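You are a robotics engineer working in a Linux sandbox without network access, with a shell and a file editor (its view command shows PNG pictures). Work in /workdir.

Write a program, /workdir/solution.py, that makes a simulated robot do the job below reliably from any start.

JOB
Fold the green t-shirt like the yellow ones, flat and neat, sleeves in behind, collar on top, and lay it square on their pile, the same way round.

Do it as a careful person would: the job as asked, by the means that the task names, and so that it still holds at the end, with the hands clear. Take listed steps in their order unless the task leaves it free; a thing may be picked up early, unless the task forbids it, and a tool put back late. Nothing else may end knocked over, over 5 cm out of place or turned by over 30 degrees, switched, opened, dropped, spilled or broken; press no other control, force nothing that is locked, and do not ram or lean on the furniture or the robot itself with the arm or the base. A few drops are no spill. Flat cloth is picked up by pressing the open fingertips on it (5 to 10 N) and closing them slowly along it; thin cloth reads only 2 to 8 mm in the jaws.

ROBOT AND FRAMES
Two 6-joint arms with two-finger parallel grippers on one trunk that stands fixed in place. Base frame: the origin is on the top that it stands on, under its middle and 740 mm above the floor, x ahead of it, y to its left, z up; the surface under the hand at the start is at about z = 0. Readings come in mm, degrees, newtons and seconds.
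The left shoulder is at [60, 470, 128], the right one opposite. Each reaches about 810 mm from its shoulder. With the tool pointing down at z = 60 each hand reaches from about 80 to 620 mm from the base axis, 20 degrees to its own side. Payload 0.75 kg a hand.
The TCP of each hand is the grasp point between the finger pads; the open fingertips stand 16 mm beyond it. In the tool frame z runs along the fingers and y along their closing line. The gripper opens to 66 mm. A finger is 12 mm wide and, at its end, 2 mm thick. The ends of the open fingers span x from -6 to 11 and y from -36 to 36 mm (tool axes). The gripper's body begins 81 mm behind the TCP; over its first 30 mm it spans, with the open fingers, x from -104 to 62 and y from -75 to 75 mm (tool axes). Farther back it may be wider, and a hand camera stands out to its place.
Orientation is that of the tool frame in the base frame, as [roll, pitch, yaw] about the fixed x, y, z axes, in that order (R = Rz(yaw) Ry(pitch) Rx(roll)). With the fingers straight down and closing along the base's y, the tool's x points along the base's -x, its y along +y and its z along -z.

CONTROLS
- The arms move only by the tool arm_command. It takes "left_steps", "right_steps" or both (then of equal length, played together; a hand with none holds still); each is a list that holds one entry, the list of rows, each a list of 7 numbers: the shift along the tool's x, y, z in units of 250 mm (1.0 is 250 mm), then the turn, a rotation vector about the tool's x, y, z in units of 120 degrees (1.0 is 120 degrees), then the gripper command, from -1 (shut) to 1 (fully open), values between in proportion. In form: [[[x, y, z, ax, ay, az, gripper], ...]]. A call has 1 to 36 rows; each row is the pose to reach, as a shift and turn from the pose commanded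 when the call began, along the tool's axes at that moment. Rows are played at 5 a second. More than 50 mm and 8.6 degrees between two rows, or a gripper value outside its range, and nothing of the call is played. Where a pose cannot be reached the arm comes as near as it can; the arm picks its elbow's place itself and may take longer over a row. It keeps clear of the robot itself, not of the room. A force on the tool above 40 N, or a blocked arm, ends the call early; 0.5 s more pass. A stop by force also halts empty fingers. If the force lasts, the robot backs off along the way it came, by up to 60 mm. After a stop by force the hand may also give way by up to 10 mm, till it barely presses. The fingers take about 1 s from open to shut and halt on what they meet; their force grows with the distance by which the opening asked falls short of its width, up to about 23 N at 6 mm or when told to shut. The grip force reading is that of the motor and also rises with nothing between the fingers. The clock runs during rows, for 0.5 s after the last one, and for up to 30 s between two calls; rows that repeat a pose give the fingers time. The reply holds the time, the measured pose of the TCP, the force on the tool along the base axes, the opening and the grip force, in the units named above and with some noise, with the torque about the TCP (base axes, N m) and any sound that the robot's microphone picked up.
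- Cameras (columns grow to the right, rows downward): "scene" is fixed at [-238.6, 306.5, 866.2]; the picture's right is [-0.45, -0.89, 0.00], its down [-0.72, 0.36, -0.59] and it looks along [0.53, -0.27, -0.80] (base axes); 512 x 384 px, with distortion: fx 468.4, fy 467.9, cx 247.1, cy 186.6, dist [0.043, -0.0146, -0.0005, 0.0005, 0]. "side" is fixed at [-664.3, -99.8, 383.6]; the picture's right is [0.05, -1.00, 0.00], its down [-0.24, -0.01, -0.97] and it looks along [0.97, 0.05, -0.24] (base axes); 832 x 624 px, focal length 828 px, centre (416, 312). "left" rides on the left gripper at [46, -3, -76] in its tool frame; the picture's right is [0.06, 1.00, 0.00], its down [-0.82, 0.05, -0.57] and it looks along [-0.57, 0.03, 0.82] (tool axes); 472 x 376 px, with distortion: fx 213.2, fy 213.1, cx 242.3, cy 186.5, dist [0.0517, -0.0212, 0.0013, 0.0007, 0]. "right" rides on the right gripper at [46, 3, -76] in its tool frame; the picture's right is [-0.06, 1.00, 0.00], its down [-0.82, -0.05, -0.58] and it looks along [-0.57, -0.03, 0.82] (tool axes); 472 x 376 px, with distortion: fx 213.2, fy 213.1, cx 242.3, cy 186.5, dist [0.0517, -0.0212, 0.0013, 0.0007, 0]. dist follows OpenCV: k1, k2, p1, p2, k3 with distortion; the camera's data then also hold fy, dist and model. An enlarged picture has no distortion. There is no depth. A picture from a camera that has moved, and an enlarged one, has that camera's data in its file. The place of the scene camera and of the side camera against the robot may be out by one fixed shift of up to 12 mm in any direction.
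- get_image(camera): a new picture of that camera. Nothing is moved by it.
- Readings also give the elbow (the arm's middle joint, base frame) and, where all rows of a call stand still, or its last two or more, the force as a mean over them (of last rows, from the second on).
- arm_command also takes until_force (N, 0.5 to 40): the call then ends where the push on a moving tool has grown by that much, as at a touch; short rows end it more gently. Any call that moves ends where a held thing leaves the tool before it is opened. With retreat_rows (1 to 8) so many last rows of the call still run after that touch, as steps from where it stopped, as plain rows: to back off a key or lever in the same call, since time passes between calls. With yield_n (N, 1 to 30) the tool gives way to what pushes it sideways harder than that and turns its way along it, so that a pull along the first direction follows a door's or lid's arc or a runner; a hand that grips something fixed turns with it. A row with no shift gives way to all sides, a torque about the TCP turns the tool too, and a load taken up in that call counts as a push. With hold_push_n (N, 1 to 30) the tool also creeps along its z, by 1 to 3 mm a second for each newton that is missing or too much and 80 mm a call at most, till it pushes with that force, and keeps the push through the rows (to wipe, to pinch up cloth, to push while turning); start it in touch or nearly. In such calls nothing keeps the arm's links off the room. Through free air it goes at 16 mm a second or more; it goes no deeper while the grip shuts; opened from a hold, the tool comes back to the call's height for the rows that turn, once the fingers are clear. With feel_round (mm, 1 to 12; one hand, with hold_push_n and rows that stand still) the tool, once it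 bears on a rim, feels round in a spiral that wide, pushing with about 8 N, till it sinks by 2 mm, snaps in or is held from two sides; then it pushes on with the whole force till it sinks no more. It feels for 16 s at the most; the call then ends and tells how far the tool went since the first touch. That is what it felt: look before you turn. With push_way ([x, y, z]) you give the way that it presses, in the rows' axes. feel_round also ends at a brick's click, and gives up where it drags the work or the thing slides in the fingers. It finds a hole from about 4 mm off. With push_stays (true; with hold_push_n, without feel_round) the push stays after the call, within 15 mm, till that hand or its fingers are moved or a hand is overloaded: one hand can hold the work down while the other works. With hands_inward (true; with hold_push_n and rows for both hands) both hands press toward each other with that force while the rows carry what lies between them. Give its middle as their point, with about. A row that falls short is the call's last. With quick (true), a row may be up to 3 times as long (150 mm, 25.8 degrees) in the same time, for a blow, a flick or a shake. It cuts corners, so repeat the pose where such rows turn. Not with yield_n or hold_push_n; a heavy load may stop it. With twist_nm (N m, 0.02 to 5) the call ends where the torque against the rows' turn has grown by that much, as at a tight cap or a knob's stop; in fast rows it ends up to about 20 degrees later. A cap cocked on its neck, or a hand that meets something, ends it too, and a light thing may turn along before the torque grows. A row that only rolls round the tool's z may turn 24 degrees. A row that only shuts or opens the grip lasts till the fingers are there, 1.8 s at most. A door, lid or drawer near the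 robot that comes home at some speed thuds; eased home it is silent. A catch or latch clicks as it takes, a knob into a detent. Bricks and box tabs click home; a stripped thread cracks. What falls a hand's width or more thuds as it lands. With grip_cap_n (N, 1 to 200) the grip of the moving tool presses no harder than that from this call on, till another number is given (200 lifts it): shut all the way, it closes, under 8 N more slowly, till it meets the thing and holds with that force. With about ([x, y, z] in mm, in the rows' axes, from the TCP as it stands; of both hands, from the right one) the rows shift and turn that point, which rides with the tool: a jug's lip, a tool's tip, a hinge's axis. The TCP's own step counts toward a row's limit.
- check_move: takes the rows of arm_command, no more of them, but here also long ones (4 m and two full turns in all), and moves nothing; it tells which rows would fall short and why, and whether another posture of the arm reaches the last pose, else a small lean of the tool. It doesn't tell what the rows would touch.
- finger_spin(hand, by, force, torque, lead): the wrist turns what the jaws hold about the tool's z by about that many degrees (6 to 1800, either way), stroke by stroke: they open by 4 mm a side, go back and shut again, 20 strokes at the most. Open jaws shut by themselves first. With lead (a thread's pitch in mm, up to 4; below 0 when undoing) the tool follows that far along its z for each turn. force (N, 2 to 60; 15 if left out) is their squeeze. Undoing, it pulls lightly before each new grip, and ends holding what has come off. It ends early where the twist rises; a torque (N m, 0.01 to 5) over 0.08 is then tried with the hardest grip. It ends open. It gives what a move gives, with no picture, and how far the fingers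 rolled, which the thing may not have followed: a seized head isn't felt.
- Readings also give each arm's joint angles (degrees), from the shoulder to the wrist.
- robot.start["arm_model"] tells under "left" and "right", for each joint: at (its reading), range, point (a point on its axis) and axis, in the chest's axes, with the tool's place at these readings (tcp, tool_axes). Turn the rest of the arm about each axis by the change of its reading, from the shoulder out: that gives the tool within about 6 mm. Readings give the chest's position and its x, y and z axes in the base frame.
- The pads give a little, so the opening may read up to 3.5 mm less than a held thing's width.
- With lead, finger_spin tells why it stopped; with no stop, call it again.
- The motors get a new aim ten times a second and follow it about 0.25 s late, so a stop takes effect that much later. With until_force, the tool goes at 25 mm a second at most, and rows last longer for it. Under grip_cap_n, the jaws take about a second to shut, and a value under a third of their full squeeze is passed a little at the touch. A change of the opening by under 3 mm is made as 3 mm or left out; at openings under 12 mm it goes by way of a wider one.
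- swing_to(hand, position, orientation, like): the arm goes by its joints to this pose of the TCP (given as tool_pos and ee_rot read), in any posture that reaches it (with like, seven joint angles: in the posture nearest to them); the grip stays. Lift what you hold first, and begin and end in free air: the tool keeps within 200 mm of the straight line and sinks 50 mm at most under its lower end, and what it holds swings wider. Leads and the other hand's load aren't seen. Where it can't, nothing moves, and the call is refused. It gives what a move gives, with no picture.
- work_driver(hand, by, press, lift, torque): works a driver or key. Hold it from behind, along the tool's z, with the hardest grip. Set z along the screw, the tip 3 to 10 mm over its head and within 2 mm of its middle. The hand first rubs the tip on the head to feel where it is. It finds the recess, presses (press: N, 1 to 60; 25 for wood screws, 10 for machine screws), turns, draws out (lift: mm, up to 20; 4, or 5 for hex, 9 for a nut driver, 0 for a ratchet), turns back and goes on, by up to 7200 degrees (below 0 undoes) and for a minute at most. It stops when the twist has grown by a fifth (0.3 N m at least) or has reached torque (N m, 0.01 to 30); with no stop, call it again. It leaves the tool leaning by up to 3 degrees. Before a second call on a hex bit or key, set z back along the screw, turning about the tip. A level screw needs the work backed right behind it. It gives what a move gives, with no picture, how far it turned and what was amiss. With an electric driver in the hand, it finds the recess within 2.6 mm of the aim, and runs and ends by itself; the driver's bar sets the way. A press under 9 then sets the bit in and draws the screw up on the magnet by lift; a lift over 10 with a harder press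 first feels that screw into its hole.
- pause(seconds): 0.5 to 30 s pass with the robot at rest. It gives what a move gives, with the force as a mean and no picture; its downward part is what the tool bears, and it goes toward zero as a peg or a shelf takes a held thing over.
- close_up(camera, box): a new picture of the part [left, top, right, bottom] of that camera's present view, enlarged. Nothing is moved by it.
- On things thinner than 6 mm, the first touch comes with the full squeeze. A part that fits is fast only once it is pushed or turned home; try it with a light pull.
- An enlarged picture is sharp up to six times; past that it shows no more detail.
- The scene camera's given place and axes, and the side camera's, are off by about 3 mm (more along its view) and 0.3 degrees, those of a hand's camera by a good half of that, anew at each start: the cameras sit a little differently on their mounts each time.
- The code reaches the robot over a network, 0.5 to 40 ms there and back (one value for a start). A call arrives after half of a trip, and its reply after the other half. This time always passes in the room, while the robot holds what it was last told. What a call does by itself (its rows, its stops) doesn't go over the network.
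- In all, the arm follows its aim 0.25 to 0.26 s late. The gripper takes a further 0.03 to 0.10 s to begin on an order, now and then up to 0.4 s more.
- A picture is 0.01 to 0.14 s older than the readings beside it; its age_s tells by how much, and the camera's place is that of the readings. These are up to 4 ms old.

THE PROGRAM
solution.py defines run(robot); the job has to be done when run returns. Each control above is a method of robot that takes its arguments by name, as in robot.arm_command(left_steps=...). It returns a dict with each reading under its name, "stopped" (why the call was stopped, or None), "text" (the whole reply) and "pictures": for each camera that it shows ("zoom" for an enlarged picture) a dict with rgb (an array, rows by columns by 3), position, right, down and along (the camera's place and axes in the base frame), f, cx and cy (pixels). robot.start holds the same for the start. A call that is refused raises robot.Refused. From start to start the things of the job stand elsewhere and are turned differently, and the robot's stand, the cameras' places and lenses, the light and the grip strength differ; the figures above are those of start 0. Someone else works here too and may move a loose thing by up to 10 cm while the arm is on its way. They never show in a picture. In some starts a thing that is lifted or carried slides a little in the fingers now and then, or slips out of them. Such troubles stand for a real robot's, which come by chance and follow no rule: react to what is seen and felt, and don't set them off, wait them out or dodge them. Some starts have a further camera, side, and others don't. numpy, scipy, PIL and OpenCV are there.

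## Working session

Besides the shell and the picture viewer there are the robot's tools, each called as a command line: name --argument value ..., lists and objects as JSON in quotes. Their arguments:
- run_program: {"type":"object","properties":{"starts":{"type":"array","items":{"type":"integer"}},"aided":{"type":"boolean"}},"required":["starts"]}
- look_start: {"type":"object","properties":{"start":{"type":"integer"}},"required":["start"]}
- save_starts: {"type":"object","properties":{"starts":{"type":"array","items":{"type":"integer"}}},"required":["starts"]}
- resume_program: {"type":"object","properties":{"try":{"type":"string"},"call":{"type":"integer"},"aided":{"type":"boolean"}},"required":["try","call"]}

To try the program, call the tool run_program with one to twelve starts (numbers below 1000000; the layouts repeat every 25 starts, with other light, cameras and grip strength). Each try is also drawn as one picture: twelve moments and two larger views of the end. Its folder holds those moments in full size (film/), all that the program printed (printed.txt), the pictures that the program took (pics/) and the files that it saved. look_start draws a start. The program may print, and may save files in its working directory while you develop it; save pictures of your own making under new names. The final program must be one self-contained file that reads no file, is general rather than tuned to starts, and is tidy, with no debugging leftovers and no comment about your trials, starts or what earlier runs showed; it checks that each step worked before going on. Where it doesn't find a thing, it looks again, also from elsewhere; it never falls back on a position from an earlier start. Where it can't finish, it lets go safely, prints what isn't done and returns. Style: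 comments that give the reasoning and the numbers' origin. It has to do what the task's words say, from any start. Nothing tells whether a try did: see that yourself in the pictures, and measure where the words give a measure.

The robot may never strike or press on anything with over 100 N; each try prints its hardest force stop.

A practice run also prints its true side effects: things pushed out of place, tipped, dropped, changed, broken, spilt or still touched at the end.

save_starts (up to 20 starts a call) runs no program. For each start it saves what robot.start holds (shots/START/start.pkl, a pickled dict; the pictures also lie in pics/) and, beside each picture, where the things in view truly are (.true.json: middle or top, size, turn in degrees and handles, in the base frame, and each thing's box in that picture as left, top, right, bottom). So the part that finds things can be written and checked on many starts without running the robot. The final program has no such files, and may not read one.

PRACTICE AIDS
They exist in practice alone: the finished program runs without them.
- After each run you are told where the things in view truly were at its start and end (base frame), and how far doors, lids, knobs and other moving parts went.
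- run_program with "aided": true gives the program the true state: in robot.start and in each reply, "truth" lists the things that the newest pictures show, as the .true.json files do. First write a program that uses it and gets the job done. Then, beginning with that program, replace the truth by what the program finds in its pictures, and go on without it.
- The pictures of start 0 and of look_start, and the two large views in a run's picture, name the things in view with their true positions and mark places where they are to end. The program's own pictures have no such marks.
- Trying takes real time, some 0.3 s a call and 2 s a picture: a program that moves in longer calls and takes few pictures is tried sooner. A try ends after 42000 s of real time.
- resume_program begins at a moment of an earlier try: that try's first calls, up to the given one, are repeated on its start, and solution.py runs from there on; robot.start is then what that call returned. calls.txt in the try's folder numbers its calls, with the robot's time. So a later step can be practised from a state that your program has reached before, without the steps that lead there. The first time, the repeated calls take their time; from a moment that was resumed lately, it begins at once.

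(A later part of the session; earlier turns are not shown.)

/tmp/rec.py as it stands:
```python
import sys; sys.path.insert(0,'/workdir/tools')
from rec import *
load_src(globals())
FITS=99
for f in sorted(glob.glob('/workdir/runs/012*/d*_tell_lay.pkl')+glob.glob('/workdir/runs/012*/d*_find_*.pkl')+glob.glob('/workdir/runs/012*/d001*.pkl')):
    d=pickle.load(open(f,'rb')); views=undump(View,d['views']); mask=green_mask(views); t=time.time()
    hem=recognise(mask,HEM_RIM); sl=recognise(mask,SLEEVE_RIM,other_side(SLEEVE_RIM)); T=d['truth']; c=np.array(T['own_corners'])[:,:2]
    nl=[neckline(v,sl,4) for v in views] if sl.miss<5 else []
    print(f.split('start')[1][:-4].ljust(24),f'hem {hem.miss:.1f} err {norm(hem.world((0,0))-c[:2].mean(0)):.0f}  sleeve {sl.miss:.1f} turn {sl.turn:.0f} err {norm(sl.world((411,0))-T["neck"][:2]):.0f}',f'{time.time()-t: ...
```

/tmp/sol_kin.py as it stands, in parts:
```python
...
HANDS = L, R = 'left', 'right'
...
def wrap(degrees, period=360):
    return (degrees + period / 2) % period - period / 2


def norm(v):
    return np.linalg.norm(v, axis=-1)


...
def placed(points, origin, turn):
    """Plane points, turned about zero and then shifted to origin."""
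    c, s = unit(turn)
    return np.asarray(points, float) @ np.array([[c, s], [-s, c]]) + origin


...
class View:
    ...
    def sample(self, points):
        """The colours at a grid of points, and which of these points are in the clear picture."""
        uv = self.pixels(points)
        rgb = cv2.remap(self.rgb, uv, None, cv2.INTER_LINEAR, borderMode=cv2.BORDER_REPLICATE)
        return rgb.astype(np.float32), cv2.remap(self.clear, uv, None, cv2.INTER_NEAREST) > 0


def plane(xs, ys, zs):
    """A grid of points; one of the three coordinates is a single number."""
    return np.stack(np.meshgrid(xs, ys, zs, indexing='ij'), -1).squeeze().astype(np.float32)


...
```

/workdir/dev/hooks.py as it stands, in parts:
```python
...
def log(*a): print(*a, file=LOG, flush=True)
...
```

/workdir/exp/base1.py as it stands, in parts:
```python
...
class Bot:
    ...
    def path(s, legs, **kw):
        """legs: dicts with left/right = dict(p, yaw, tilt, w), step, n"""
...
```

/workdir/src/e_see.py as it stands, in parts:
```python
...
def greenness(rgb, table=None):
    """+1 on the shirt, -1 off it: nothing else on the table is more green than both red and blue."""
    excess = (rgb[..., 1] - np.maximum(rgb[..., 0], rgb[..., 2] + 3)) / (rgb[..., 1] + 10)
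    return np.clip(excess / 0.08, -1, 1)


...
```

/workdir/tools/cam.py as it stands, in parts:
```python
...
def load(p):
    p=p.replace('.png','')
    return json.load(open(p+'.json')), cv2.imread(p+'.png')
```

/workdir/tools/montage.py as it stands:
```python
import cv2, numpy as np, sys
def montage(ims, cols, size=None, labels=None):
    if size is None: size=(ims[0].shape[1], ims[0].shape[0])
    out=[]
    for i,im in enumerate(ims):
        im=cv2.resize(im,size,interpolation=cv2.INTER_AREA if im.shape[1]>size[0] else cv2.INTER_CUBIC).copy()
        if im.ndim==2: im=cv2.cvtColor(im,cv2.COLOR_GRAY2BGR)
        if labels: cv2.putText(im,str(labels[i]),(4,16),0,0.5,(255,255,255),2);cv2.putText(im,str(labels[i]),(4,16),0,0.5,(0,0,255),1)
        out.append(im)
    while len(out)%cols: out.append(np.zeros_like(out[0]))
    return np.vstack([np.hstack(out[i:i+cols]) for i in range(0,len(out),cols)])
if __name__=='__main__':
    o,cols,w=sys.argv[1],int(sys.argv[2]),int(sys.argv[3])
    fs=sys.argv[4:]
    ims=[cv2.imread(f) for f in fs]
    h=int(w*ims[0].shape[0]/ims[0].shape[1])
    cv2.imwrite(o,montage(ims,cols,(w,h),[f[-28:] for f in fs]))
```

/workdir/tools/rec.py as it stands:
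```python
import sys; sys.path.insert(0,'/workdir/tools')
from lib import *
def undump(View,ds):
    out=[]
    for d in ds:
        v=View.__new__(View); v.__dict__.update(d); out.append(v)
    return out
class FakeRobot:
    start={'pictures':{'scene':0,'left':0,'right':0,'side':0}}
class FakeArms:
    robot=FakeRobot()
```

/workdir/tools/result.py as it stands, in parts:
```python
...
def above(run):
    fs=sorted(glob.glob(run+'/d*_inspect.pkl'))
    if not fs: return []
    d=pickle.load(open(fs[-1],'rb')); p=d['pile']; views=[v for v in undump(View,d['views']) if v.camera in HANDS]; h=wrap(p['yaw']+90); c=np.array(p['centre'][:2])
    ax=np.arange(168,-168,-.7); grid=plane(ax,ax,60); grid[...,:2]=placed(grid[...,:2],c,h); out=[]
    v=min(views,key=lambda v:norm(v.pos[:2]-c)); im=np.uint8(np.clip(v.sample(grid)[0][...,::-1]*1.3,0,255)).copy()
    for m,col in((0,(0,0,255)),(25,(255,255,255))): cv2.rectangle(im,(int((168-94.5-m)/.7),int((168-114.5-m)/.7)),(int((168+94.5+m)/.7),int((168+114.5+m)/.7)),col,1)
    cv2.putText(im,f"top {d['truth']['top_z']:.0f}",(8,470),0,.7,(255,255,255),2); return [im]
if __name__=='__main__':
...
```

```bash
cd /workdir; cat tools/packets.py; cat tools/off5.py; cat tools/wrist.py; ls runs/021_start700 | tr '\n' ' '; ls tools
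```

```text
"""packets.py RUN: the first look at each packet, in the true pile's frame"""
import sys; sys.path.insert(0,'/workdir/tools')
from top import *
import re
ims=[]
for run in sorted(glob.glob(f'/workdir/runs/{sys.argv[1]}_start*')):
    fs=sorted(glob.glob(run+'/d*.pkl')); i=[k for k,f in enumerate(fs) if 'take_fold_line' in f]
    if not i: continue
    fs=[f for f in fs[i[0]+1:] if 'flaws' in f or 'look_over' in f]
    if not fs: continue
    d=pickle.load(open(fs[0],'rb')); p=d['pile']; views=[v for v in undump(View,d['views']) if v.camera in HANDS]; h=wrap(p['yaw']+90); c=np.array(p['centre'][:2])
    ax=np.arange(168,-168,-.7); g=plane(ax,ax,58); g[...,:2]=placed(g[...,:2],c,h); tot=0;W=1e-30
    for v in views:
        rgb,seen=v.sample(g); ray=g-np.float32(v.pos); f2=(ray*ray).sum(-1); w=seen*np.float64(ray[...,2]**4/f2**3*1e5)**6; tot=tot+w[...,None]*rgb; W=W+w
    im=np.uint8(np.clip(tot/W[...,None]*1.25,0,255))[...,::-1].copy()
    for m,col in((0,(0,0,255)),(25,(255,255,255))): cv2.rectangle(im,(int((168-94.5-m)/.7),int((168-114.5-m)/.7)),(int((168+94.5+m)/.7),int((168+114.5+m)/.7)),col,1)
    t=d['truth']; C=placed(np.array(t['corners'])[:,:2]-c,0,-h); cv2.polylines(im,[np.int32((168-C[:,::-1])/.7)],True,(255,0,0),1)
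    cv2.putText(im,f"{run[-3:]} top {t['top_z']:.0f}",(8,24),0,.7,(255,255,255),2); ims.append(im); print(run[-3:],C.round().tolist(),'neck',placed(np.array(t['neck'][:2])-c,0,-h).round())
cv2.imwrite('/workdir/view/sheet.jpg',montage(ims,4,(480,480)))
"""flaws on dumps"""
import sys; sys.path.insert(0,'/workdir/tools')
from top import *
np.set_printoptions(precision=0,suppress=True,linewidth=200)
ims=[]
for pat in sys.argv[1:]:
  for f in sorted(glob.glob(pat)):
    d=pickle.load(open(f,'rb')); vs=undump(View,d['views']); tp=d['pile']
    F=Folder.__new__(Folder); F.room=Room.__new__(Room); p=F.room.pile=Pile.__new__(Pile); p.origin,p.turn,p.top=np.array(tp['centre'][:2]),wrap(tp['yaw']+90),36.
    if 'est' in d: vars(p).update(d['est'])
    F.look_at_pile=lambda:vs; L_={}
    def tr(fr,ev,arg):
        if fr.f_code.co_name=='flaws':
            if ev=='return': L_.update(fr.f_locals)
            return tr
    sys.settrace(tr); out=F.flaws(); sys.settrace(None)
    print(f.split('runs/')[-1],'top',d['truth']['top_z'],out); 
    for k in ('left','right','near','tips'): print('   ',k,L_[k])
    a,b=L_['a'],L_['b']; print('    a',a.min().round(),a.max().round(),'b',b.min().round(),b.max().round(),'collar',round(L_['collar'].miss,1),round(wrap(L_['collar'].turn-p.turn)),'yellow',signed_distance(L_['mask'])[L_['yellow']].max() if L_['yellow'].any() else None)
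    ax=np.arange(168,-168,-.7); g=plane(ax,ax,60); g[...,:2]=p.world(g[...,:2]); m=lookup(np.float32(L_['mask']),g[...,:2])>.5
    v=min((v for v in vs if v.camera in HANDS),key=lambda v:norm(v.pos[:2]-p.origin)); im=np.uint8(np.clip(v.sample(g)[0][...,::-1]*1.3,0,255)).copy(); im[m&~ndimage.binary_erosion(m)]=(255,0,0)
    cv2.rectangle(im,(int((168-94.5)/.7),int((168-114.5)/.7)),(int((168+94.5)/.7),int((168+114.5)/.7)),(0,0,255),1); cv2.putText(im,f.split('runs/')[-1][:17],(5,22),0,.7,(255,255,255),2); ims.append(im)
cv2.imwrite('view/sheet.jpg',montage(ims,4,(480,480)))
import sys; sys.path.insert(0,'/workdir/tools')
from rec import *
load_src(globals())
import collections
np.set_printoptions(precision=0,suppress=True,linewidth=250)
S=collections.defaultdict(list)
for d in sorted(glob.glob(f'/workdir/runs/{sys.argv[1]}_start*')):
    for m in pickle.load(open(d+'/moves.pkl','rb')):
        if 'recover' in m['stack']: break
        for h in HANDS:
            if h+'_steps' not in m['steps']: continue
            o,F=m['cmd'][h]; qs=[inverse(h,o+F@np.array(r[:3])*250,F@Rot.from_rotvec(np.array(r[3:6])*120,degrees=True).as_matrix()) for r in m['steps'][h+'_steps'][0]]
            qs=np.array([q for q in qs if q is not None]); pitch=np.degrees(np.arctan2(np.sin(np.radians(qs[:,4]))*np.cos(np.radians(qs[:,3])),np.cos(np.radians(qs[:,4]))))
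            key=[s for s in m['stack'] if s not in('work','spread','guide','pinch','nip')][-1:]
            S[(key[0] if key else '',h)].append((pitch.min(),abs(qs[:,4]).min(),abs(np.diff(qs[:,3])).max() if len(qs)>1 else 0,'out of reach' in m['reading']['text']))
for k,v in S.items():
    v=np.array(v,float); print(k,len(v),'pitch min',np.sort(v[:,0])[:8],'roll step',np.sort(v[:,2])[::-1][:5],'short',int(v[:,3].sum()),v[v[:,3]>0,1])
calls.txt d001_get_bearings.pkl d002_look_over.pkl d004_pinch.pkl d008_pinch.pkl d012_look_over.pkl d014_pinch.pkl d018_look_over.pkl d020_pinch.pkl d024_look_over.pkl d025_fold_in_half.pkl d029_pinch.pkl d030_take_fold_line.pkl d036_flaws.pkl film film.png log.txt moves.pkl n026_neck.pkl n027_neck.pkl pics printed.txt s003_nip.jpg s005_trail.jpg s006_trail.jpg s007_nip.jpg s009_carry.jpg s010_shake_out.jpg s011_release.jpg s013_nip.jpg s015_carry.jpg s016_lay_by_sleeves.jpg s017_release.jpg s019_nip.jpg s021_carry.jpg s022_fold_in_half.jpg s023_release.jpg s028_nip.jpg s031_carry.jpg s032_fold_onto_pile.jpg s033_fold_onto_pile.jpg s034_fold_onto_pile.jpg s035_release.jpg s038_end.jpg solution.py state042_take_far_corners.pkl state080_lay_by_sleeves.pkl state107_fold_in_half.pkl state141_check_half.pkl state141_fold_onto_pile.pkl state174_flaws.pkl zoom_037_scene.jpg zoom_037_side.jpg after.py
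ba.py
baskets.py
build.py
cam.py
chk.sh
colours.py
crop.py
dry.py
el2d.py
ends.py
halves.py
kin_all.sh
lags.py
last.sh
lib.py
montage.py
necks.py
nips.py
off1.py
off2.py
off3.py
off4.py
off5.py
packets.py
pick.py
places.py
reach1.py
reach2.py
rec.py
result.py
sfm.py
sheet.py
shorts.py
shots.py
sim.py
stages.py
story.sh
strips.py
templ.py
top.py
truth.py
waists.py
wrist.py
```

```bash
cd /workdir; python3 - <<'E'
import cv2, glob, numpy as np
ims=[]
for s in (700,704,718):
    row=[]
    for c in ('scene','side'):
        f=sorted(glob.glob(f'runs/021_start{s}/zoom_*_{c}.jpg'))
        if f:
            i=cv2.imread(f[0]); i=cv2.resize(i,(int(i.shape[1]*400/i.shape[0]),400)); 
        else: i=np.zeros((400,10,3),np.uint8)
        row.append(i)
    r=np.hstack(row); r=np.pad(r,((0,0),(0,max(0,1600-r.shape[1])),(0,0)))[:,:1600]; ims.append(r)
cv2.imwrite('view/sheet.jpg',np.vstack(ims))
E
```

```text
(no output)
```

View /workdir/view/sheet.jpg

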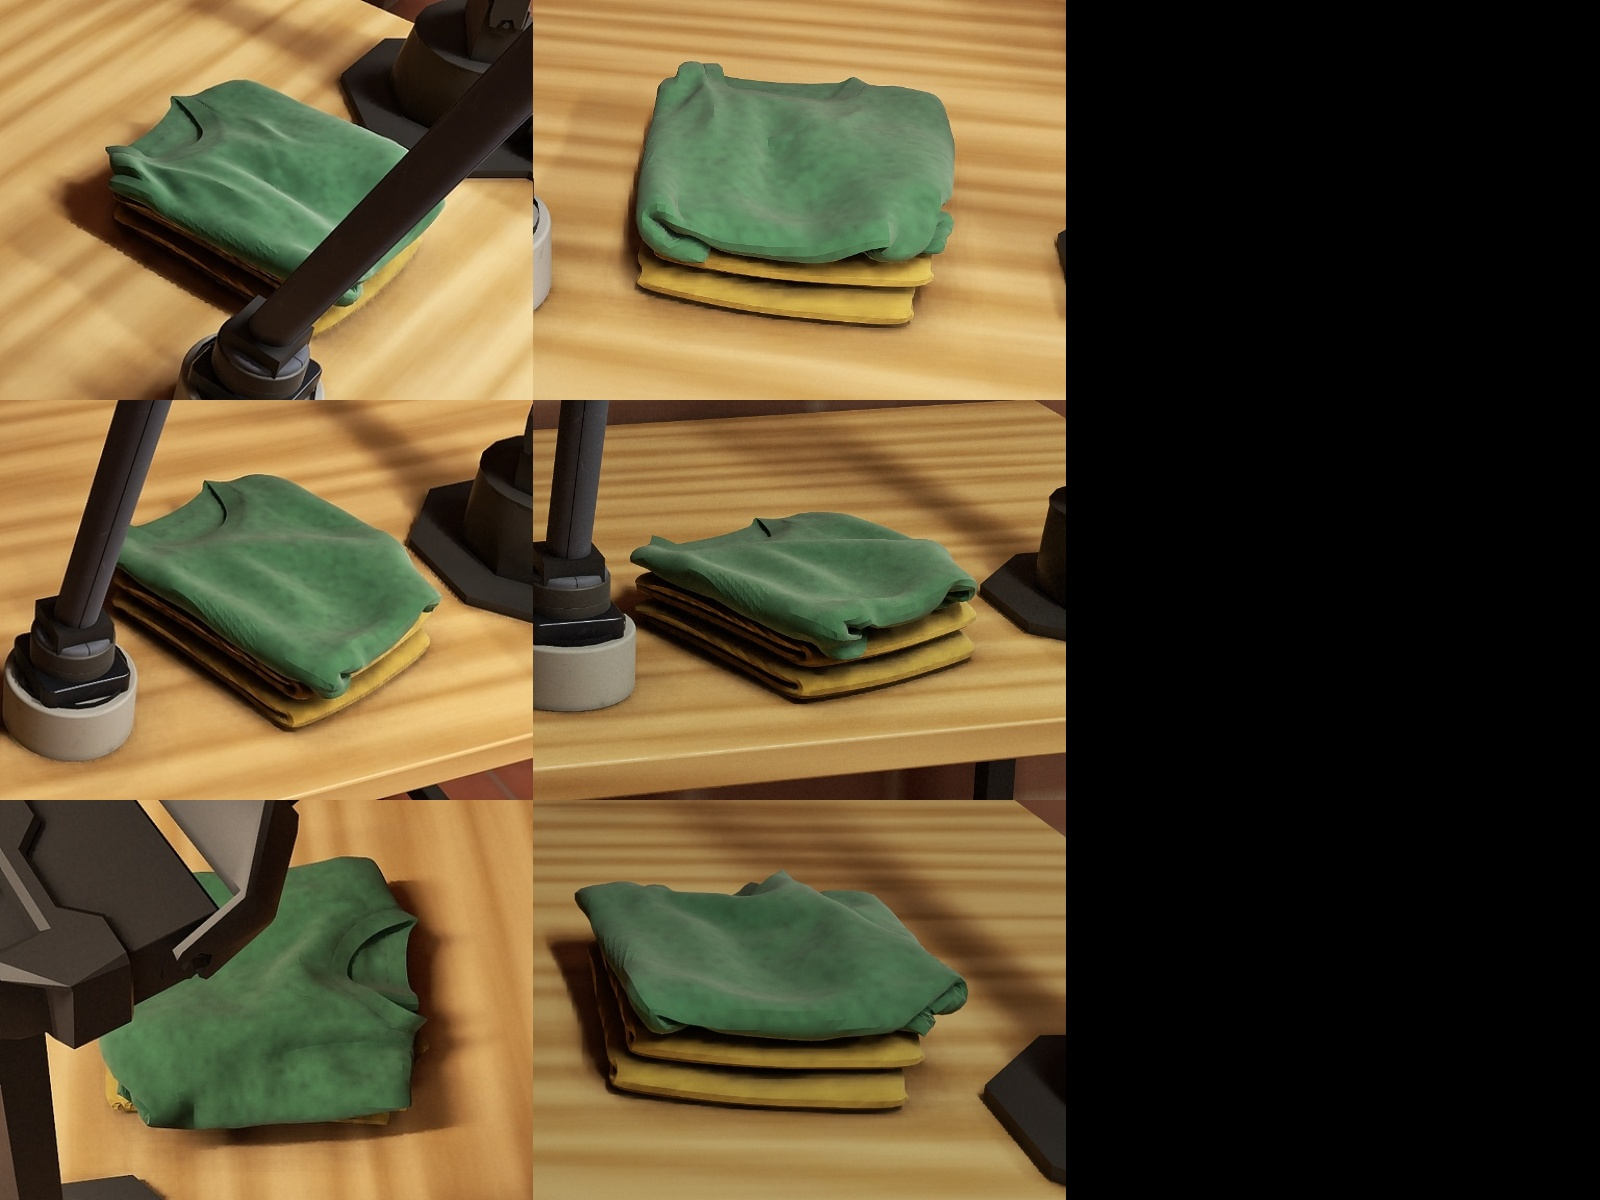

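```bash
cd /workdir; python3 tools/off5.py 'runs/021_start*/d*_flaws.pkl'; python3 tools/packets.py 021
```

```text
021_start700/d036_flaws.pkl top 75.0 ['its edges are off those of the pile']
    left [94. 94. 96. 96. 96. 95. 95. 95. 95. 95. 95. 94. 94. 94. 94. 94.]
    right [ -93.  -98.  -96.  -96.  -98. -101. -101. -104. -104. -107. -107. -107. -107. -107. -108. -107.]
    near [-118. -123. -133. -131. -128. -125. -124. -124. -122. -121. -121. -121. -123. -126.]
    tips [115.   6.]
    a -132.0 113.0 b -107.0 95.0 collar 1.6 2 yellow 323.4229
021_start704/d035_flaws.pkl top 78.0 []
    left [97. 98. 97. 97. 97. 98. 98. 98. 99. 98. 97. 96. 94. 93. 94. 93.]
    right [ -75.  -79.  -83.  -87.  -93.  -95.  -99. -100. -100. -100. -102. -103. -104. -103. -105. -106.]
    near [ -96. -121. -127. -128. -129. -128. -129. -128. -129. -128. -129. -129. -129. -134.]
    tips [116.  -8.]
    a -134.0 118.0 b -108.0 99.0 collar 1.5 -1 yellow None
021_start718/d035_flaws.pkl top 82.0 []
    left [ 91.  91.  90.  91.  92.  90.  91.  92.  93.  94.  95.  95.  96.  97. 101. 101.]
    right [-104. -108. -105. -104. -106. -107. -106. -105. -105. -106. -105. -107. -106. -105. -104. -101.]
    near [-114. -118. -122. -124. -123. -124. -122. -123. -124. -125. -125. -124. -126. -128.]
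    tips [103.  -7.]
    a -132.0 103.0 b -108.0 101.0 collar 3.5 -1 yellow None
700 [[-119.0, -67.0], [90.0, -102.0], [92.0, 92.0], [-116.0, 88.0]] neck [109.   9.]
702 [[128.0, -123.0], [96.0, -41.0], [-85.0, -12.0], [-122.0, -133.0]] neck [118. -92.]
703 [[98.0, -94.0], [97.0, 97.0], [-119.0, 89.0], [-95.0, -118.0]] neck [113.  12.]
704 [[-120.0, -64.0], [92.0, -107.0], [99.0, 83.0], [-127.0, 84.0]] neck [109.  -7.]
707 [[84.0, -119.0], [121.0, -39.0], [-79.0, -21.0], [-102.0, -125.0]] neck [103. -43.]
709 [[-94.0, -93.0], [103.0, -109.0], [94.0, 95.0], [-114.0, 85.0]] neck [110.   1.]
710 [[-118.0, -44.0], [84.0, -113.0], [96.0, 92.0], [-110.0, 86.0]] neck [110.  -7.]
711 [[-127.0, -77.0], [79.0, -101.0], [99.0, 80.0], [-121.0, 81.0]] neck [107.  -7.]
713 [[-108.0, -96.0], [87.0, -89.0], [98.0, 96.0], [-111.0, 89.0]] neck [106.  -3.]
716 [[133.0, -109.0], [47.0, 23.0], [-114.0, -54.0], [-107.0, -147.0]] neck [117. -84.]
718 [[-84.0, -111.0], [90.0, -101.0], [81.0, 101.0], [-125.0, 73.0]] neck [99. -6.]
720 [[-133.0, -80.0], [70.0, -101.0], [87.0, 90.0], [-126.0, 79.0]] neck [100.  -9.]
```

View /workdir/view/sheet.jpg

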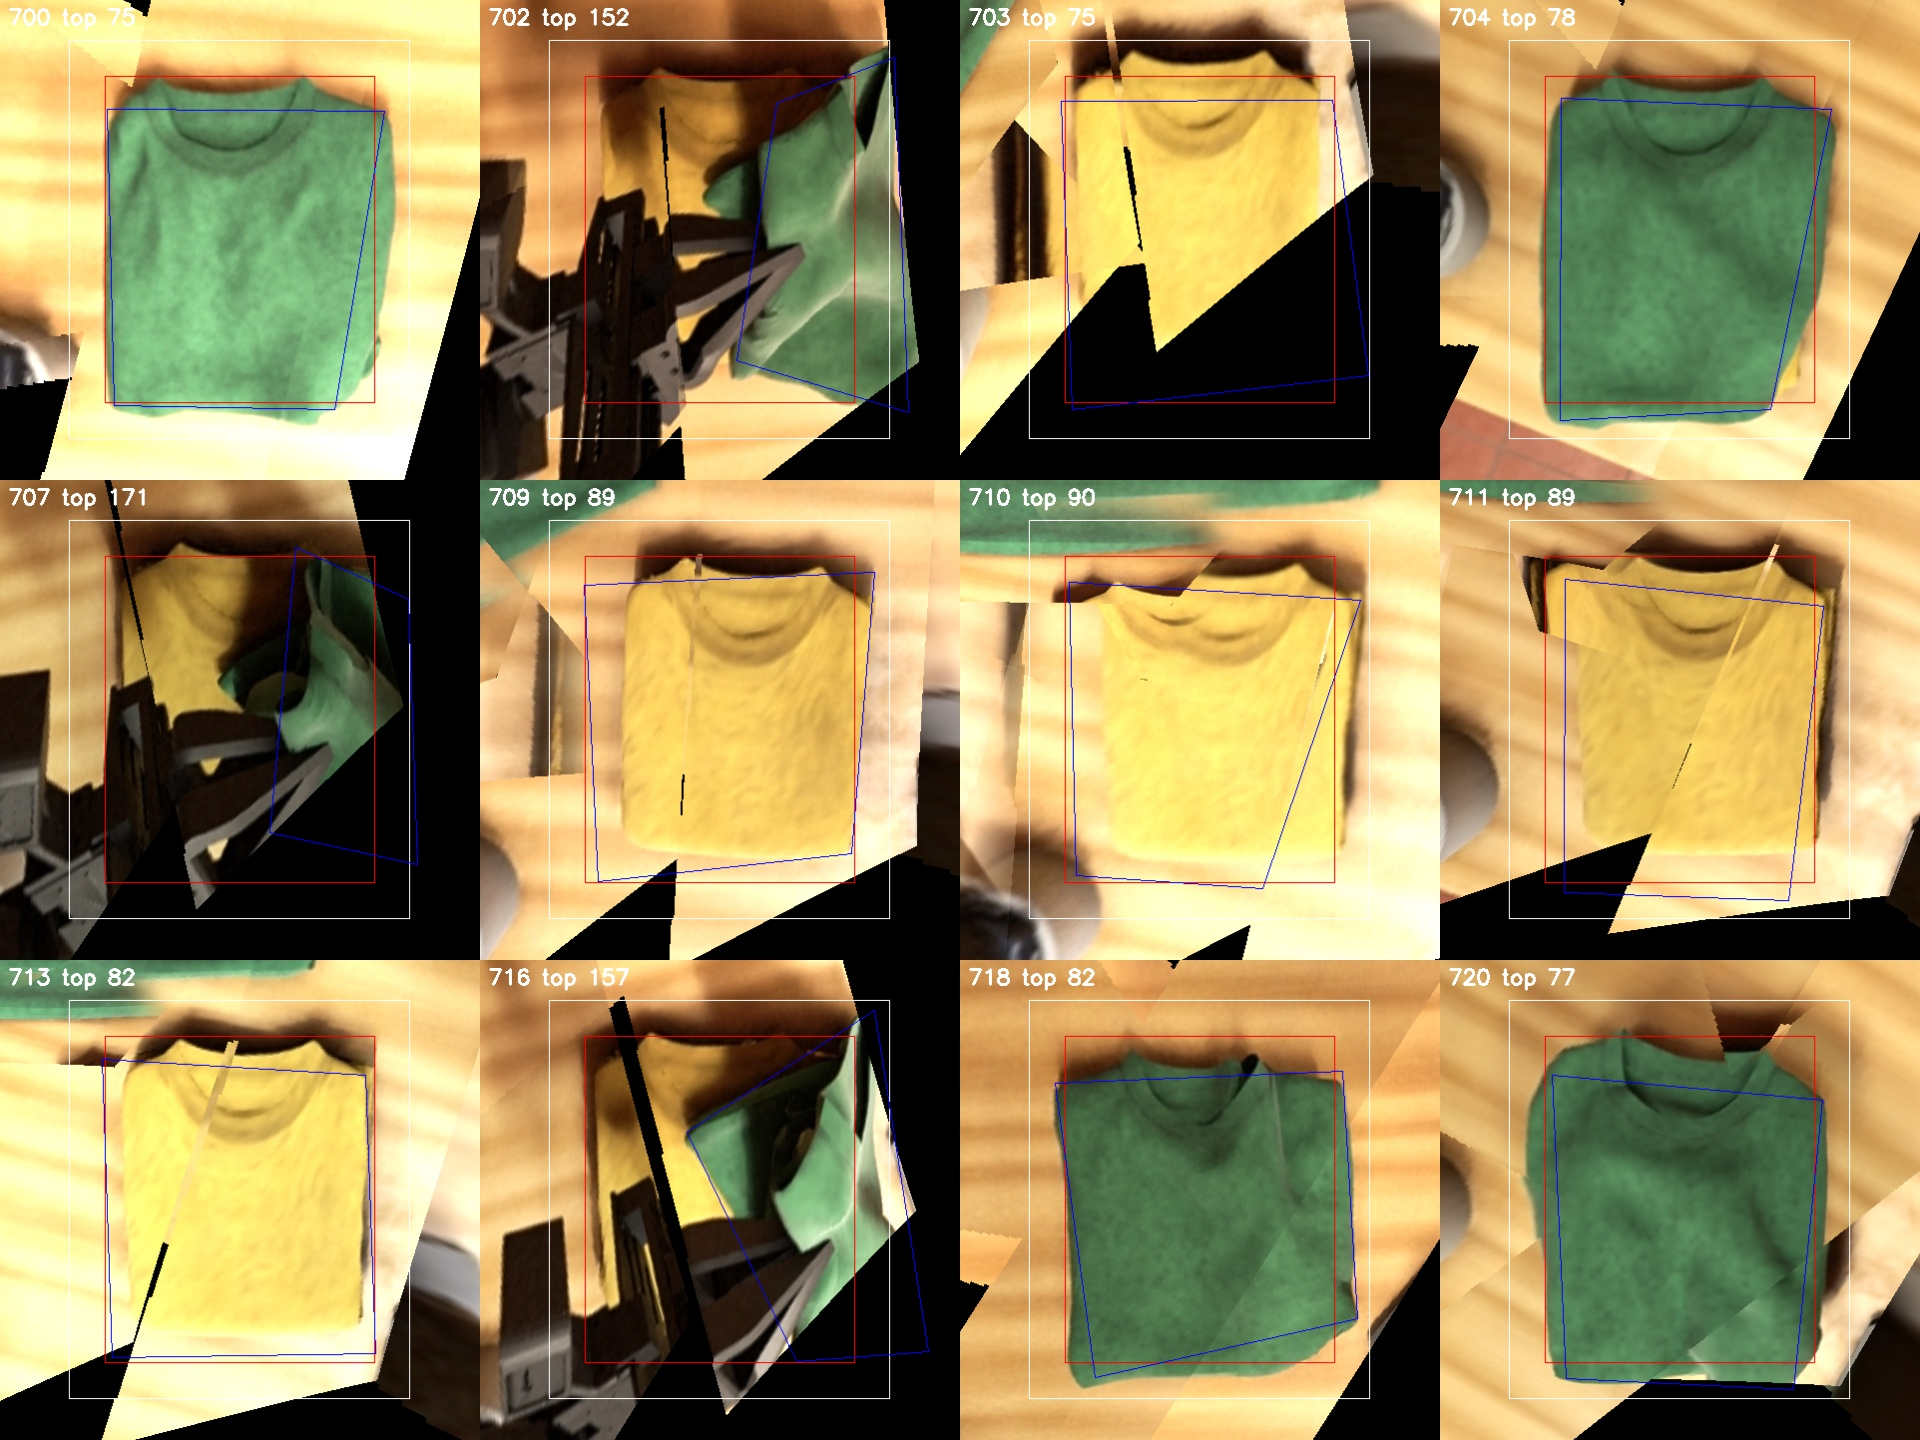

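```bash
cd /workdir; for s in 700 703 704 709 710 711 713 718 720; do grep -h "^END" runs/021_start$s/log.txt | cut -c1-700; done; grep -h "^PILE" runs/021_start700/log.txt; grep -n "take_fold_line" -A45 runs/021_start700/log.txt | cut -c1-260 | sed -n 1,75p
```

```text
END 240.5 3973.843469619751 {'name': 'green t-shirt', 'centre': [94.0, -198.0, 53.0], 'corners': [[-7.0, -263.0, 57.0], [203.0, -294.0, 47.0], [201.0, -100.0, 49.0], [-7.0, -108.0, 58.0]], 'top_z': 75.0, 'own_corners': [[172.0, -162.0, 52.0], [166.0, -214.0, 46.0], [131.0, -176.0, 43.0], [115.0, -228.0, 57.0]], 'lies_open': 0.31, 'neck': [220.0, -183.0, 43.0]}
END 267.4 4226.63755440712 {'name': 'green t-shirt', 'centre': [49.0, -241.0, 53.0], 'corners': [[139.0, -349.0, 51.0], [178.0, -162.0, 48.0], [-35.0, -125.0, 65.0], [-55.0, -333.0, 43.0]], 'top_z': 75.0, 'own_corners': [[121.0, -228.0, 51.0], [111.0, -290.0, 48.0], [93.0, -246.0, 43.0], [62.0, -279.0, 54.0]], 'lies_open': 0.33, 'neck': [176.0, -249.0, 43.0]}
END 231.1 4079.2478833198547 {'name': 'green t-shirt', 'centre': [40.0, -208.0, 54.0], 'corners': [[-29.0, -302.0, 60.0], [183.0, -263.0, 46.0], [119.0, -84.0, 53.0], [-91.0, -168.0, 61.0]], 'top_z': 78.0, 'own_corners': [[89.0, -163.0, 52.0], [130.0, -215.0, 46.0], [74.0, -158.0, 43.0], [70.0, -231.0, 56.0]], 'lies_open': 0.31, 'neck': [162.0, -164.0, 43.0]}
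END 365.4 6265.352251291275 {'name': 'green t-shirt', 'centre': [166.0, -233.0, 54.0], 'corners': [[80.0, -321.0, 71.0], [277.0, -337.0, 46.0], [268.0, -133.0, 54.0], [60.0, -143.0, 60.0]], 'top_z': 89.0, 'own_corners': [[241.0, -214.0, 43.0], [252.0, -274.0, 44.0], [211.0, -210.0, 47.0], [180.0, -262.0, 51.0]], 'lies_open': 0.31, 'neck': [284.0, -227.0, 43.0]}
END 251.0 4098.748171567917 {'name': 'green t-shirt', 'centre': [191.0, -137.0, 54.0], 'corners': [[90.0, -194.0, 69.0], [301.0, -227.0, 49.0], [278.0, -23.0, 49.0], [76.0, -64.0, 62.0]], 'top_z': 90.0, 'own_corners': [[265.0, -87.0, 53.0], [274.0, -161.0, 46.0], [235.0, -116.0, 42.0], [215.0, -168.0, 56.0]], 'lies_open': 0.3, 'neck': [309.0, -118.0, 43.0]}
END 1006.5 6777.27277803421 {'name': 'green t-shirt', 'centre': [134.0, -198.0, 54.0], 'corners': [[59.0, -303.0, 69.0], [262.0, -259.0, 43.0], [221.0, -81.0, 57.0], [13.0, -152.0, 64.0]], 'top_z': 89.0, 'own_corners': [[182.0, -154.0, 50.0], [203.0, -194.0, 44.0], [152.0, -161.0, 43.0], [174.0, -213.0, 57.0]], 'lies_open': 0.3, 'neck': [257.0, -161.0, 43.0]}
END 1012.3 7538.657180070877 {'name': 'green t-shirt', 'centre': [170.0, -244.0, 55.0], 'corners': [[103.0, -356.0, 26.0], [291.0, -302.0, 48.0], [257.0, -120.0, 43.0], [56.0, -177.0, 64.0]], 'top_z': 82.0, 'own_corners': [[243.0, -171.0, 47.0], [217.0, -241.0, 54.0], [205.0, -238.0, 47.0], [208.0, -262.0, 55.0]], 'lies_open': 0.32, 'neck': [288.0, -214.0, 43.0]}
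END 230.5 4203.139662265778 {'name': 'green t-shirt', 'centre': [191.0, -261.0, 55.0], 'corners': [[116.0, -358.0, 55.0], [290.0, -363.0, 47.0], [299.0, -161.0, 51.0], [91.0, -171.0, 64.0]], 'top_z': 82.0, 'own_corners': [[277.0, -216.0, 43.0], [257.0, -297.0, 51.0], [240.0, -238.0, 43.0], [229.0, -291.0, 55.0]], 'lies_open': 0.3, 'neck': [307.0, -270.0, 43.0]}
END 1004.7 6729.126838207245 {'name': 'green t-shirt', 'centre': [128.0, -224.0, 53.0], 'corners': [[92.0, -352.0, 49.0], [269.0, -240.0, 42.0], [157.0, -81.0, 59.0], [2.0, -222.0, 56.0]], 'top_z': 81.0, 'own_corners': [[154.0, -163.0, 47.0], [189.0, -205.0, 43.0], [121.0, -207.0, 43.0], [196.0, -204.0, 46.0]], 'lies_open': 0.31, 'neck': [231.0, -150.0, 43.0]}
PILE {'top': np.float64(35.0), 'turn': 0.0, 'whole': np.True_, 'origin': array([ 107., -199.])} {'name': 'folded yellow t-shirt', 'centre': [111.0, -194.0, 31.0], 'size': [189.0, 229.0, 21.0], 'yaw': -89.0, 'tilt': 0, 'foot_top_z': [21.0, 42.0]}
164:    > take_fold_line (Lie([  84. -191.],43.5,m3.1)) t=195 real=2974
165-      > pinch ({left:fn,right:fn},52.0,8.0,7.5,4.5) t=195 real=2974
166-        = crease b 100.0 a 190
167-        = crease b 100.0 a 190
168-        #148 t=200.8 rows 20 real 13 l [305. 148. 146.] w 65.7 g 0.0 Fz 3 r [150.   2. 139.] w 66.0 g 0.0 Fz -1 
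169-        = crease b 100.0 a 194
170-        = crease b 100.0 a 194
171-        > nip ({left:P([277. 128.   0.],y44,l[0. 0.]),right:P([167.  23.   0.],y44,l[14. 14.])},7.5) t=201 real=2991
172-          #151 t=203.4 rows 5 real 13 l [281. 121.  34.] w 51.8 g 0.1 Fz 4 r [170.  16.  29.] w 52.4 g 0.1 Fz 4 
173-          #152 t=204.5 rows 3 real 41 l [281. 121.  20.] w 52.1 g 0.9 Fz 19 r [169.  19.  22.] w 52.1 g 0.1 Fz 10 
174-          #153 t=208.2 rows 6 real 155 l [273. 128.  33.] w 5.6 g 20.3 Fz -4 r [165.  12.  28.] w 5.3 g 19.2 Fz -5 
175-          SNAP 28 nip corners [[244, 147, 1], [456, -26, 6], [433, -121, 3], [200, 156, 1]] neck [359, 122, 2] open 0.46 top 38.0
176-          POSES {left:P([274. 129.  34.],y44,l[0. 0.]),right:P([164.  24.  39.],y44,l[14. 14.])} TIPS [271. 135.  18.] [166.  16.  15.]
177:    < take_fold_line {left:57.5,right:-106.5}
178-    > carry ({left:[164. -99. 440.],right:[  0. -99. 440.]}) t=208 real=3205
179-      > guide ({left:[269. 111. 176.],right:[142.   7. 179.]},{left:[243.  54. 339.],right:[ 99. -24. 340.]},{left:[203. -28. 420.],right:[ 43. -65. 420.]},{left:[164. -99. 440.],right:[  0. -99. 440.]}) t=208 real=3205
180-        #156 t=212.5 rows 16 real 169 l [153. -93. 444.] w 5.0 g 18.9 Fz -7 r [ -7. -99. 437.] w 5.3 g 18.7 Fz 5 
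181-        SNAP 31 carry corners [[159, -107, 387], [171, -84, 180], [148, -134, 120], [123, -88, 319]] neck [216, -104, 372] open 0.11 top 443.0
182-        POSES {left:P([164. -99. 440.],y0,l[ 11. -59.]),right:P([  0. -99. 440.],y0,l[11. 28.])} TIPS [ 158. -102.  431.] [ -3. -92. 424.]
183-    > guide ({left:[ 164. -127.  397.],right:[   0. -127.  397.]}) t=212 real=3378
184-      #159 t=213.7 rows 3 real 42 l [ 154. -119.  408.] w 5.0 g 18.8 Fz 3 r [  -5. -123.  400.] w 5.0 g 18.2 Fz 7 
185-      SNAP 32 fold_onto_pile corners [[161, -134, 351], [175, -112, 145], [153, -163, 84], [125, -121, 282]] neck [218, -131, 337] open 0.11 top 408.0
186-      POSES {left:P([ 164. -127.  397.],y0,l[ 10. -59.]),right:P([   0. -127.  397.],y0,l[ 5. 14.])} TIPS [ 159. -128.  395.] [  -2. -119.  385.]
187-    > guide ({left:[ 168. -311.  237.],right:[   4. -311.  247.]},{left:[ 168. -311.  237.],right:[   4. -311.  247.]}) t=214 real=3424
188-      #162 t=216.8 rows 11 real 125 l [ 153. -297.  231.] w 5.0 g 18.4 Fz 0 r [   3. -310.  258.] w 5.0 g 18.3 Fz 4 
189-      SNAP 33 fold_onto_pile corners [[165, -319, 184], [162, -215, 51], [125, -177, 43], [120, -301, 118]] neck [224, -319, 172] open 0.17 top 257.0
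190-      POSES {left:P([ 168. -311.  237.],y0,l[ 12. -89.]),right:P([   4. -311.  247.],y0,l[0. 0.])} TIPS [ 165. -311.  225.] [   8. -308.  241.]
191-    > guide ({left:[ 164. -274.  219.],right:[   0. -274.  213.]},{left:[ 164. -189.  125.],right:[   0. -189.  119.]},{left:[ 164. -123.   73.],right:[   0. -123.   67.]}) t=217 real=3553
192-      #165 t=220.2 rows 13 real 148 l [ 152. -114.   64.] w 5.0 g 18.3 Fz -3 r [   2. -123.   82.] w 4.7 g 17.5 Fz 3 
193-      SNAP 34 fold_onto_pile corners [[171, -166, 52], [163, -218, 46], [129, -180, 43], [112, -230, 58]] neck [218, -188, 43] open 0.3 top 91.0
194-      POSES {left:P([ 164. -123.   73.],y0,l[ 10. -59.]),right:P([   0. -123.   67.],y0,l[0. 0.])} TIPS [ 162. -123.   51.] [   3. -123.   66.]
195-    > release (left,right) t=220 real=3707
196-      #168 t=222.3 rows 5 real 86 l [149. -72. 105.] w 30.1 g 0.1 Fz -4 r [   1. -127.  106.] w 29.8 g 0.0 Fz -4 
197-      SNAP 35 release corners [[172, -162, 52], [166, -214, 46], [131, -176, 42], [115, -228, 57]] neck [220, -182, 43] open 0.3 top 91.0
198-      POSES {left:P([157. -82. 113.],y0,l[ 10. -59.]),right:P([   0. -122.  107.],y0,l[0. 0.])} TIPS [158. -81.  92.] [   3. -128.   89.]
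199-    #171 t=226.7 rows 17 real 18 l [386. 295. 347.] w 63.9 g 0.1 Fz -8 
200-    > pat (right,[  18. -271.   43.],0.0) t=227 real=3815
201-      #172 t=228.6 rows 6 real 4 r [  14. -272.  130.] w 5.6 g 0.2 Fz 0 
202-      #173 t=232.3 rows 7 real 93 r [  17. -270.   68.] w 4.0 g 0.5 Fz 4 stopped in row 7 (right hand): the force on the tool changed by as much as was asked; the commanded pose now lies on the row's line, as far along as the tool got
203-      #174 t=233.4 rows 3 real 36 r [  15. -273.  139.] w 4.0 g 0.0 Fz -5 
204-  > flaws () t=233 real=3949
205-    > look_at_pile () t=233 real=3949
206-      #175 t=236.6 rows 13 real 6 r [  91. -273.  318.] w 66.0 g 0.0 Fz -5 
207-      #177 t=238.1 rows 5 real 4 r [ 108. -176.  320.] w 66.0 g 0.0 Fz -5 
208-      #179 t=240.5 rows 9 real 4 r [ 376. -300.  350.] w 66.0 g 0.1 Fz -7 
209-    < look_at_pile (View,View,View)
210-  < flaws (its edges are off those of the pile)
211-FLAWS ['its edges are off those of the pile']
212-< work the shirt lies folded on the pile, but its edges are off those of the pile
213-SNAP 38 end corners [[172, -162, 52], [166, -214, 46], [131, -176, 43], [115, -228, 57]] neck [220, -183, 43] open 0.31 top 75.0
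214-PILE {'top': np.float64(35.0), 'turn': 0.0, 'whole': np.True_, 'origin': array([ 107., -199.])} {'name': 'folded yellow t-shirt', 'centre': [111.0, -194.0, 31.0], 'size': [189.0, 229.0, 21.0], 'yaw': -89.0, 'tilt': 0, 'foot_top_z': [21.0, 42.0]}
215-END 240.5 3973.843469619751 {'name': 'green t-shirt', 'centre': [94.0, -198.0, 53.0], 'corners': [[-7.0, -263.0, 57.0], [203.0, -294.0, 47.0], [201.0, -100.0, 49.0], [-7.0, -108.0, 58.0]], 'top_z': 75.0, 'own_corners': [[172.0, -162.0, 52.0], [166.0, -214.
```

```bash
cd /workdir; cat tools/ends.py; cat tools/el2d.py | head -70; cat tools/top.py; head -c 1500 runs/020_start609/log.txt
```

```text
"""ends.py RUN tag-regex [starts]: the first snapshot after the side fold's release, cropped"""
import sys,glob,re,cv2,numpy as np
sys.path.insert(0,'/workdir/tools')
from result import crop
from montage import montage
ims=[]
for d in sorted(glob.glob(f'/workdir/runs/{sys.argv[1]}_start*')):
    if len(sys.argv)>4 and d[-3:] not in sys.argv[4:]: continue
    L=open(d+'/log.txt').read(); i=L.find('> '+sys.argv[2])
    if i<0: continue
    sn=re.findall(r'SNAP (\d+) (\w+).* top (\S+)',L[i:])
    for k in sys.argv[3].split(','):
        k=[j for j,s in enumerate(sn) if s[1]==k][0] if not k.isdigit() else int(k)
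        f=glob.glob(f'{d}/s{int(sn[k][0]):03d}_*.jpg')[0]; im=cv2.imread(f); x=crop(im[:,:832]); cv2.putText(x,f'{d[-3:]} {sn[k][0]} {sn[k][1][:8]} top {sn[k][2]}',(8,24),0,.7,(255,255,255),2); ims.append(x)
c=4 if len(ims)<=12 else 6
cv2.imwrite('/workdir/view/sheet.jpg',montage(ims,c,(1920//c,1920//c)))
"""2-D heavy elastica with friction and self-contact, many paths at once"""
import numpy as np, cv2, sys
def run(paths,LG=29.,MU=.6,LEN=335.,ds=6.,speed=130.):
    n=int(LEN/ds)+1; M=len(paths); g=9810.; B=g*LG**3/ds**4; k=6e6; dt=1.5e-4
    cum=[np.r_[0,np.cumsum(np.linalg.norm(np.diff(p,axis=0),axis=1))] for p in paths]; T=max(c[-1] for c in cum)/speed+.6
    x=np.array([np.c_[np.full(n,p[0][0]),p[0][1]-ds*np.arange(n)] for p in paths],float); v=0*x; frames=[]
    ts=np.arange(0,T,dt); H=np.array([[np.interp(ts*speed,c,np.array(p)[:,i]) for i in(0,1)] for p,c in zip(paths,cum)]).transpose(2,0,1)
    for s,t in enumerate(ts):
        if s%20==0:
            d=x[:,:,None]-x[:,None]; far=(np.arange(n)[None]-np.arange(n)[:,None])>4
            gr=np.where(far[None]&(abs(d[...,0])<ds*.6)&(x[:,None,:,1]<12)&(d[...,1]>0),x[:,None,:,1]+7,0).max(2)
        e=np.diff(x,axis=1); l=np.linalg.norm(e,axis=2,keepdims=True); u=e/l; ten=k*(l-ds)*u+400*(np.diff(v,axis=1)*u).sum(2,keepdims=True)*u
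        f=np.zeros_like(x); f[:,:-1]+=ten; f[:,1:]-=ten; c=np.diff(x,2,axis=1)*B; f[:,:-2]-=c; f[:,1:-1]+=2*c; f[:,2:]-=c; f[...,1]-=g
        v+=dt*f; v*=1-dt*8; push=np.maximum(np.minimum((gr-x[...,1])/dt,60)-v[...,1],0); v[...,1]+=push; v[...,0]=np.sign(v[...,0])*np.maximum(abs(v[...,0])-MU*push,0)
        v[:,0]=(H[s]-x[:,0])/dt; x+=dt*v
        if s%int(.25/dt)==0: frames.append(x.copy())
    return np.array(frames+[x])
def show(paths,F):
    ims=[]
    for m,p in enumerate(paths):
        im=np.full((300,300,3),255,np.uint8); px=lambda q:np.int32(np.c_[150+np.array(q)[:,0],290-np.array(q)[:,1]])
        for f in F[:-1,m]: cv2.polylines(im,[px(f)],0,(190,190,190))
        cv2.polylines(im,[px(F[-1,m])],0,(0,0,255),2); cv2.polylines(im,[px(p)],0,(255,0,0)); x=F[-1,m]; i=x[:,0].argmin()
        s=f'edge {x[i,0]:.0f} s {i*6} tip {x[-1,0]:.0f} top {x[10:,1].max():.0f}'; print(p,s); cv2.putText(im,s,(3,15),0,.5,0); ims.append(im)
    ims+=[0*im]*(-len(ims)%6); cv2.imwrite('/workdir/view/el.png',np.vstack([np.hstack(ims[i:i+6]) for i in range(0,len(ims),6)]))
if __name__=='__main__':
    S=[(70,385),(45,345)]; E=[(10,74),(85,20)]
    paths=[S+[(-103,190),(-75,168)]+E]
    for o in(85,70,55,40):
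        for z1,z2 in((200,170),(215,150),(230,130),(200,110)): paths.append(S+[(-o,z1),(-o,z2)]+E)
    show(paths,run(paths,LG=float(sys.argv[1]),MU=float(sys.argv[2])))
"""top.py out cols files...: fused top views of dumps, with the true corners."""
import sys; sys.path.insert(0,'/workdir/tools')
from rec import *
import os
load_src(globals())
from montage import montage
def ortho(views,xs,ys,z=4,power=3):
    grid=plane(xs,ys,z); tot=0; W=1e-30
    for v in views:
        rgb,seen=v.sample(grid); b=rgb.max(-1); robot=(b<30)|((b<110)&(saturation(rgb)<.3))|(rgb[...,2]>rgb[...,1]); seen&=~(robot&(greenness(rgb)<.5))
        ray=grid-np.float32(v.pos); f2=(ray*ray).sum(-1); w=seen*np.float64(v.focal[0]**2*ray[...,2]**4/f2**3)**power; tot=tot+w[...,None]*rgb; W=W+w
    return np.uint8(np.clip(tot/W[...,None]*1.25,0,255))
def draw(f,res=1.3,box=eval(os.environ.get("BOX","(20,700,-400,420)"))):
    d=pickle.load(open(f,'rb')); views=[v for v in undump(View,d["views"]) if not os.environ.get("NOSCENE") or v.camera!="scene"]; xs,ys=np.arange(box[1],box[0],-res),np.arange(box[3],box[2],-res)
    im=ortho(views,xs,ys)[...,::-1].copy(); px=lambda p:tuple(np.int32([(box[3]-p[1])/res,(box[1]-p[0])/res]).tolist())
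    t=d['truth']
    if t:
        for i,c in enumerate(t['own_corners']+[t['neck']]): cv2.circle(im,px(c),3,(0,0,255),-1); cv2.putText(im,'0123n'[i],px(np.add(c[:2],(0,-6))),0,.6,(255,255,255),2)
    cv2.putText(im,f.split('start')[-1][:-4],(5,22),0,.7,(255,255,255),2); return im
if __name__=='__main__':
    ims=[draw(f) for f in sys.argv[3:]]; c=int(sys.argv[2]); w=min(1900//c,900); cv2.imwrite(sys.argv[1],montage(ims,c,(w,w*ims[0].shape[0]//ims[0].shape[1])))
P {'fold': 206.0, 'drag': 30.0, 'depth': 235.0, 'how': 'mid', 'half': 100.0, 'over': 110.0, 'z_turn': 195.0, 'shift': 0.0, 'press': 1.5, 'far_in': 172.0, 'jaws': 52.0, 'probe': 0, 'lean': 60.0, 'lay': [(100, 405), (72, 362), (-48, 255), (-50, 165), (10, 78), (76, 26)], 'pats': [(-88, -70), (-85, 68)]}
> fold_onto_pile (Lie([129. 314.],-60.8,m1.0)) t=187 real=0
  > look_at_pile () t=187 real=0
    #152 t=189.6 rows 8 real 6 r [ 133. -301.  316.] w 66.0 g 0.0 Fz 3 
    #154 t=191.2 rows 5 real 3 r [ 170. -217.  316.] w 66.0 g 0.2 Fz -5 
    #156 t=193.1 rows 7 real 4 r [ 380. -300.  344.] w 66.0 g 0.0 Fz -7 
  < look_at_pile (View,View,View)
PILE NOW {'top': np.float64(35.0), 'heading': -4.5139923095703125, 'middle': array([ 162., -239.]), 'length': np.float64(218.8993067634883), 'width': np.float64(180.18738644966908)} {'name': 'folded yellow t-shirt', 'centre': [166.0, -239.0, 31.0], 'size': [189.0, 229.0, 21.0], 'yaw': -94.0, 'tilt': 0, 'foot_top_z': [21.0, 42.0]}
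  > pinch ({left:fn,right:fn},52.0,8.0) t=193 real=17
HELD {False: np.float64(214.0), 'crease': np.float64(200.0)} Lie([129. 314.],-60.8,m1.0)
HELD {False: np.float64(214.0), 'crease': np.float64(200.0), True: np.float64(372.0)} Lie([129. 314.],-60.8,m1.0)
    #158 t=197.1 rows 11 real 9 l [303. 209. 136.] w 64.5 g 0.0 Fz 2 r [423.  -4. 143.] w 66.0 g 0.2 Fz -2 
HELD {False: np.float64(213.0), 'crease': np.float64(199.0), True: np.float64(372.0)} Lie([120. 306.],-58.9,m2.4)
HELD {False: np.float64(213.0), 'crease':
```

```bash
cd /workdir; cat > tools/hmap.py <<'E'
"""hmap.py globs: height maps of packets by plane sweep over the hand views of flaws dumps"""
import sys; sys.path.insert(0,'/workdir/tools')
from top import *
def hmap(vs,c,h,res=1.):
    ax=np.arange(150,-150,-res); zs=np.arange(36,104,1.5); S=[]
    for z in zs:
        g=plane(ax,ax,z); g[...,:2]=placed(g[...,:2],c,h); T=[]
        for v in vs:
            rgb,seen=v.sample(g); l=np.log(rgb[...,1]+10); t=cv2.GaussianBlur(l,(0,0),1./res)-cv2.GaussianBlur(l,(0,0),4/res); ok=seen&(greenness(rgb)>.5)
            t=t*ok; T.append(t/np.sqrt(cv2.GaussianBlur(t*t,(0,0),5/res)+1e-5))
        S.append(cv2.GaussianBlur(sum(T)**2-sum(t*t for t in T),(0,0),6/res))
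    S=np.array(S); Z=zs[S.argmax(0)]; g=plane(ax,ax,60); g[...,:2]=placed(g[...,:2],c,h); g[...,2]=Z
    v=min(vs,key=lambda v:norm(v.pos[:2]-c)); g0=g.copy(); g0[...,2]=60; rgb,seen=v.sample(g0)
    m=sum(np.float32(greenness(w.sample(g0)[0])>.5)*w.sample(g0)[1] for w in vs)>=2
    return np.where(m,Z,np.nan),rgb
if __name__=='__main__':
    ims=[]
    for pat in sys.argv[1:]:
      for f in sorted(glob.glob(pat)):
        d=pickle.load(open(f,'rb')); vs=[v for v in undump(View,d['views']) if v.camera in HANDS]; tp=d['pile']
        Z,rgb=hmap(vs,np.array(tp['centre'][:2]),wrap(tp['yaw']+90))
        im=cv2.applyColorMap(np.uint8(np.clip((np.nan_to_num(Z,nan=40)-40)*5,0,255)),cv2.COLORMAP_TURBO); im[np.isnan(Z)]=0
        im=cv2.resize(im,(480,480)); k=1.6
        for a in range(-100,101,33):
            for b in range(-80,81,32):
                z=np.nanmedian(Z[150-a-6:150-a+6,150-b-6:150-b+6])
                if z==z: cv2.putText(im,f'{z:.0f}',(int((150-b)*k)-12,int((150-a)*k)+5),0,.55,(0,0,0),2)
        cv2.rectangle(im,(int((150-94.5)*k),int((150-114.5)*k)),(int((150+94.5)*k),int((150+114.5)*k)),(255,255,255),1)
        cv2.putText(im,f.split('runs/')[-1][:17]+f" top {d['truth']['top_z']:.0f}",(5,22),0,.7,(255,255,255),2); ims.append(im)
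    cv2.imwrite('view/sheet.jpg',montage(ims,4,(480,480)))
E
python3 tools/hmap.py 'runs/021_start*/d*_flaws.pkl' 2>&1 | grep -v Warn
```

```text
  z=np.nanmedian(Z[150-a-6:150-a+6,150-b-6:150-b+6])
```

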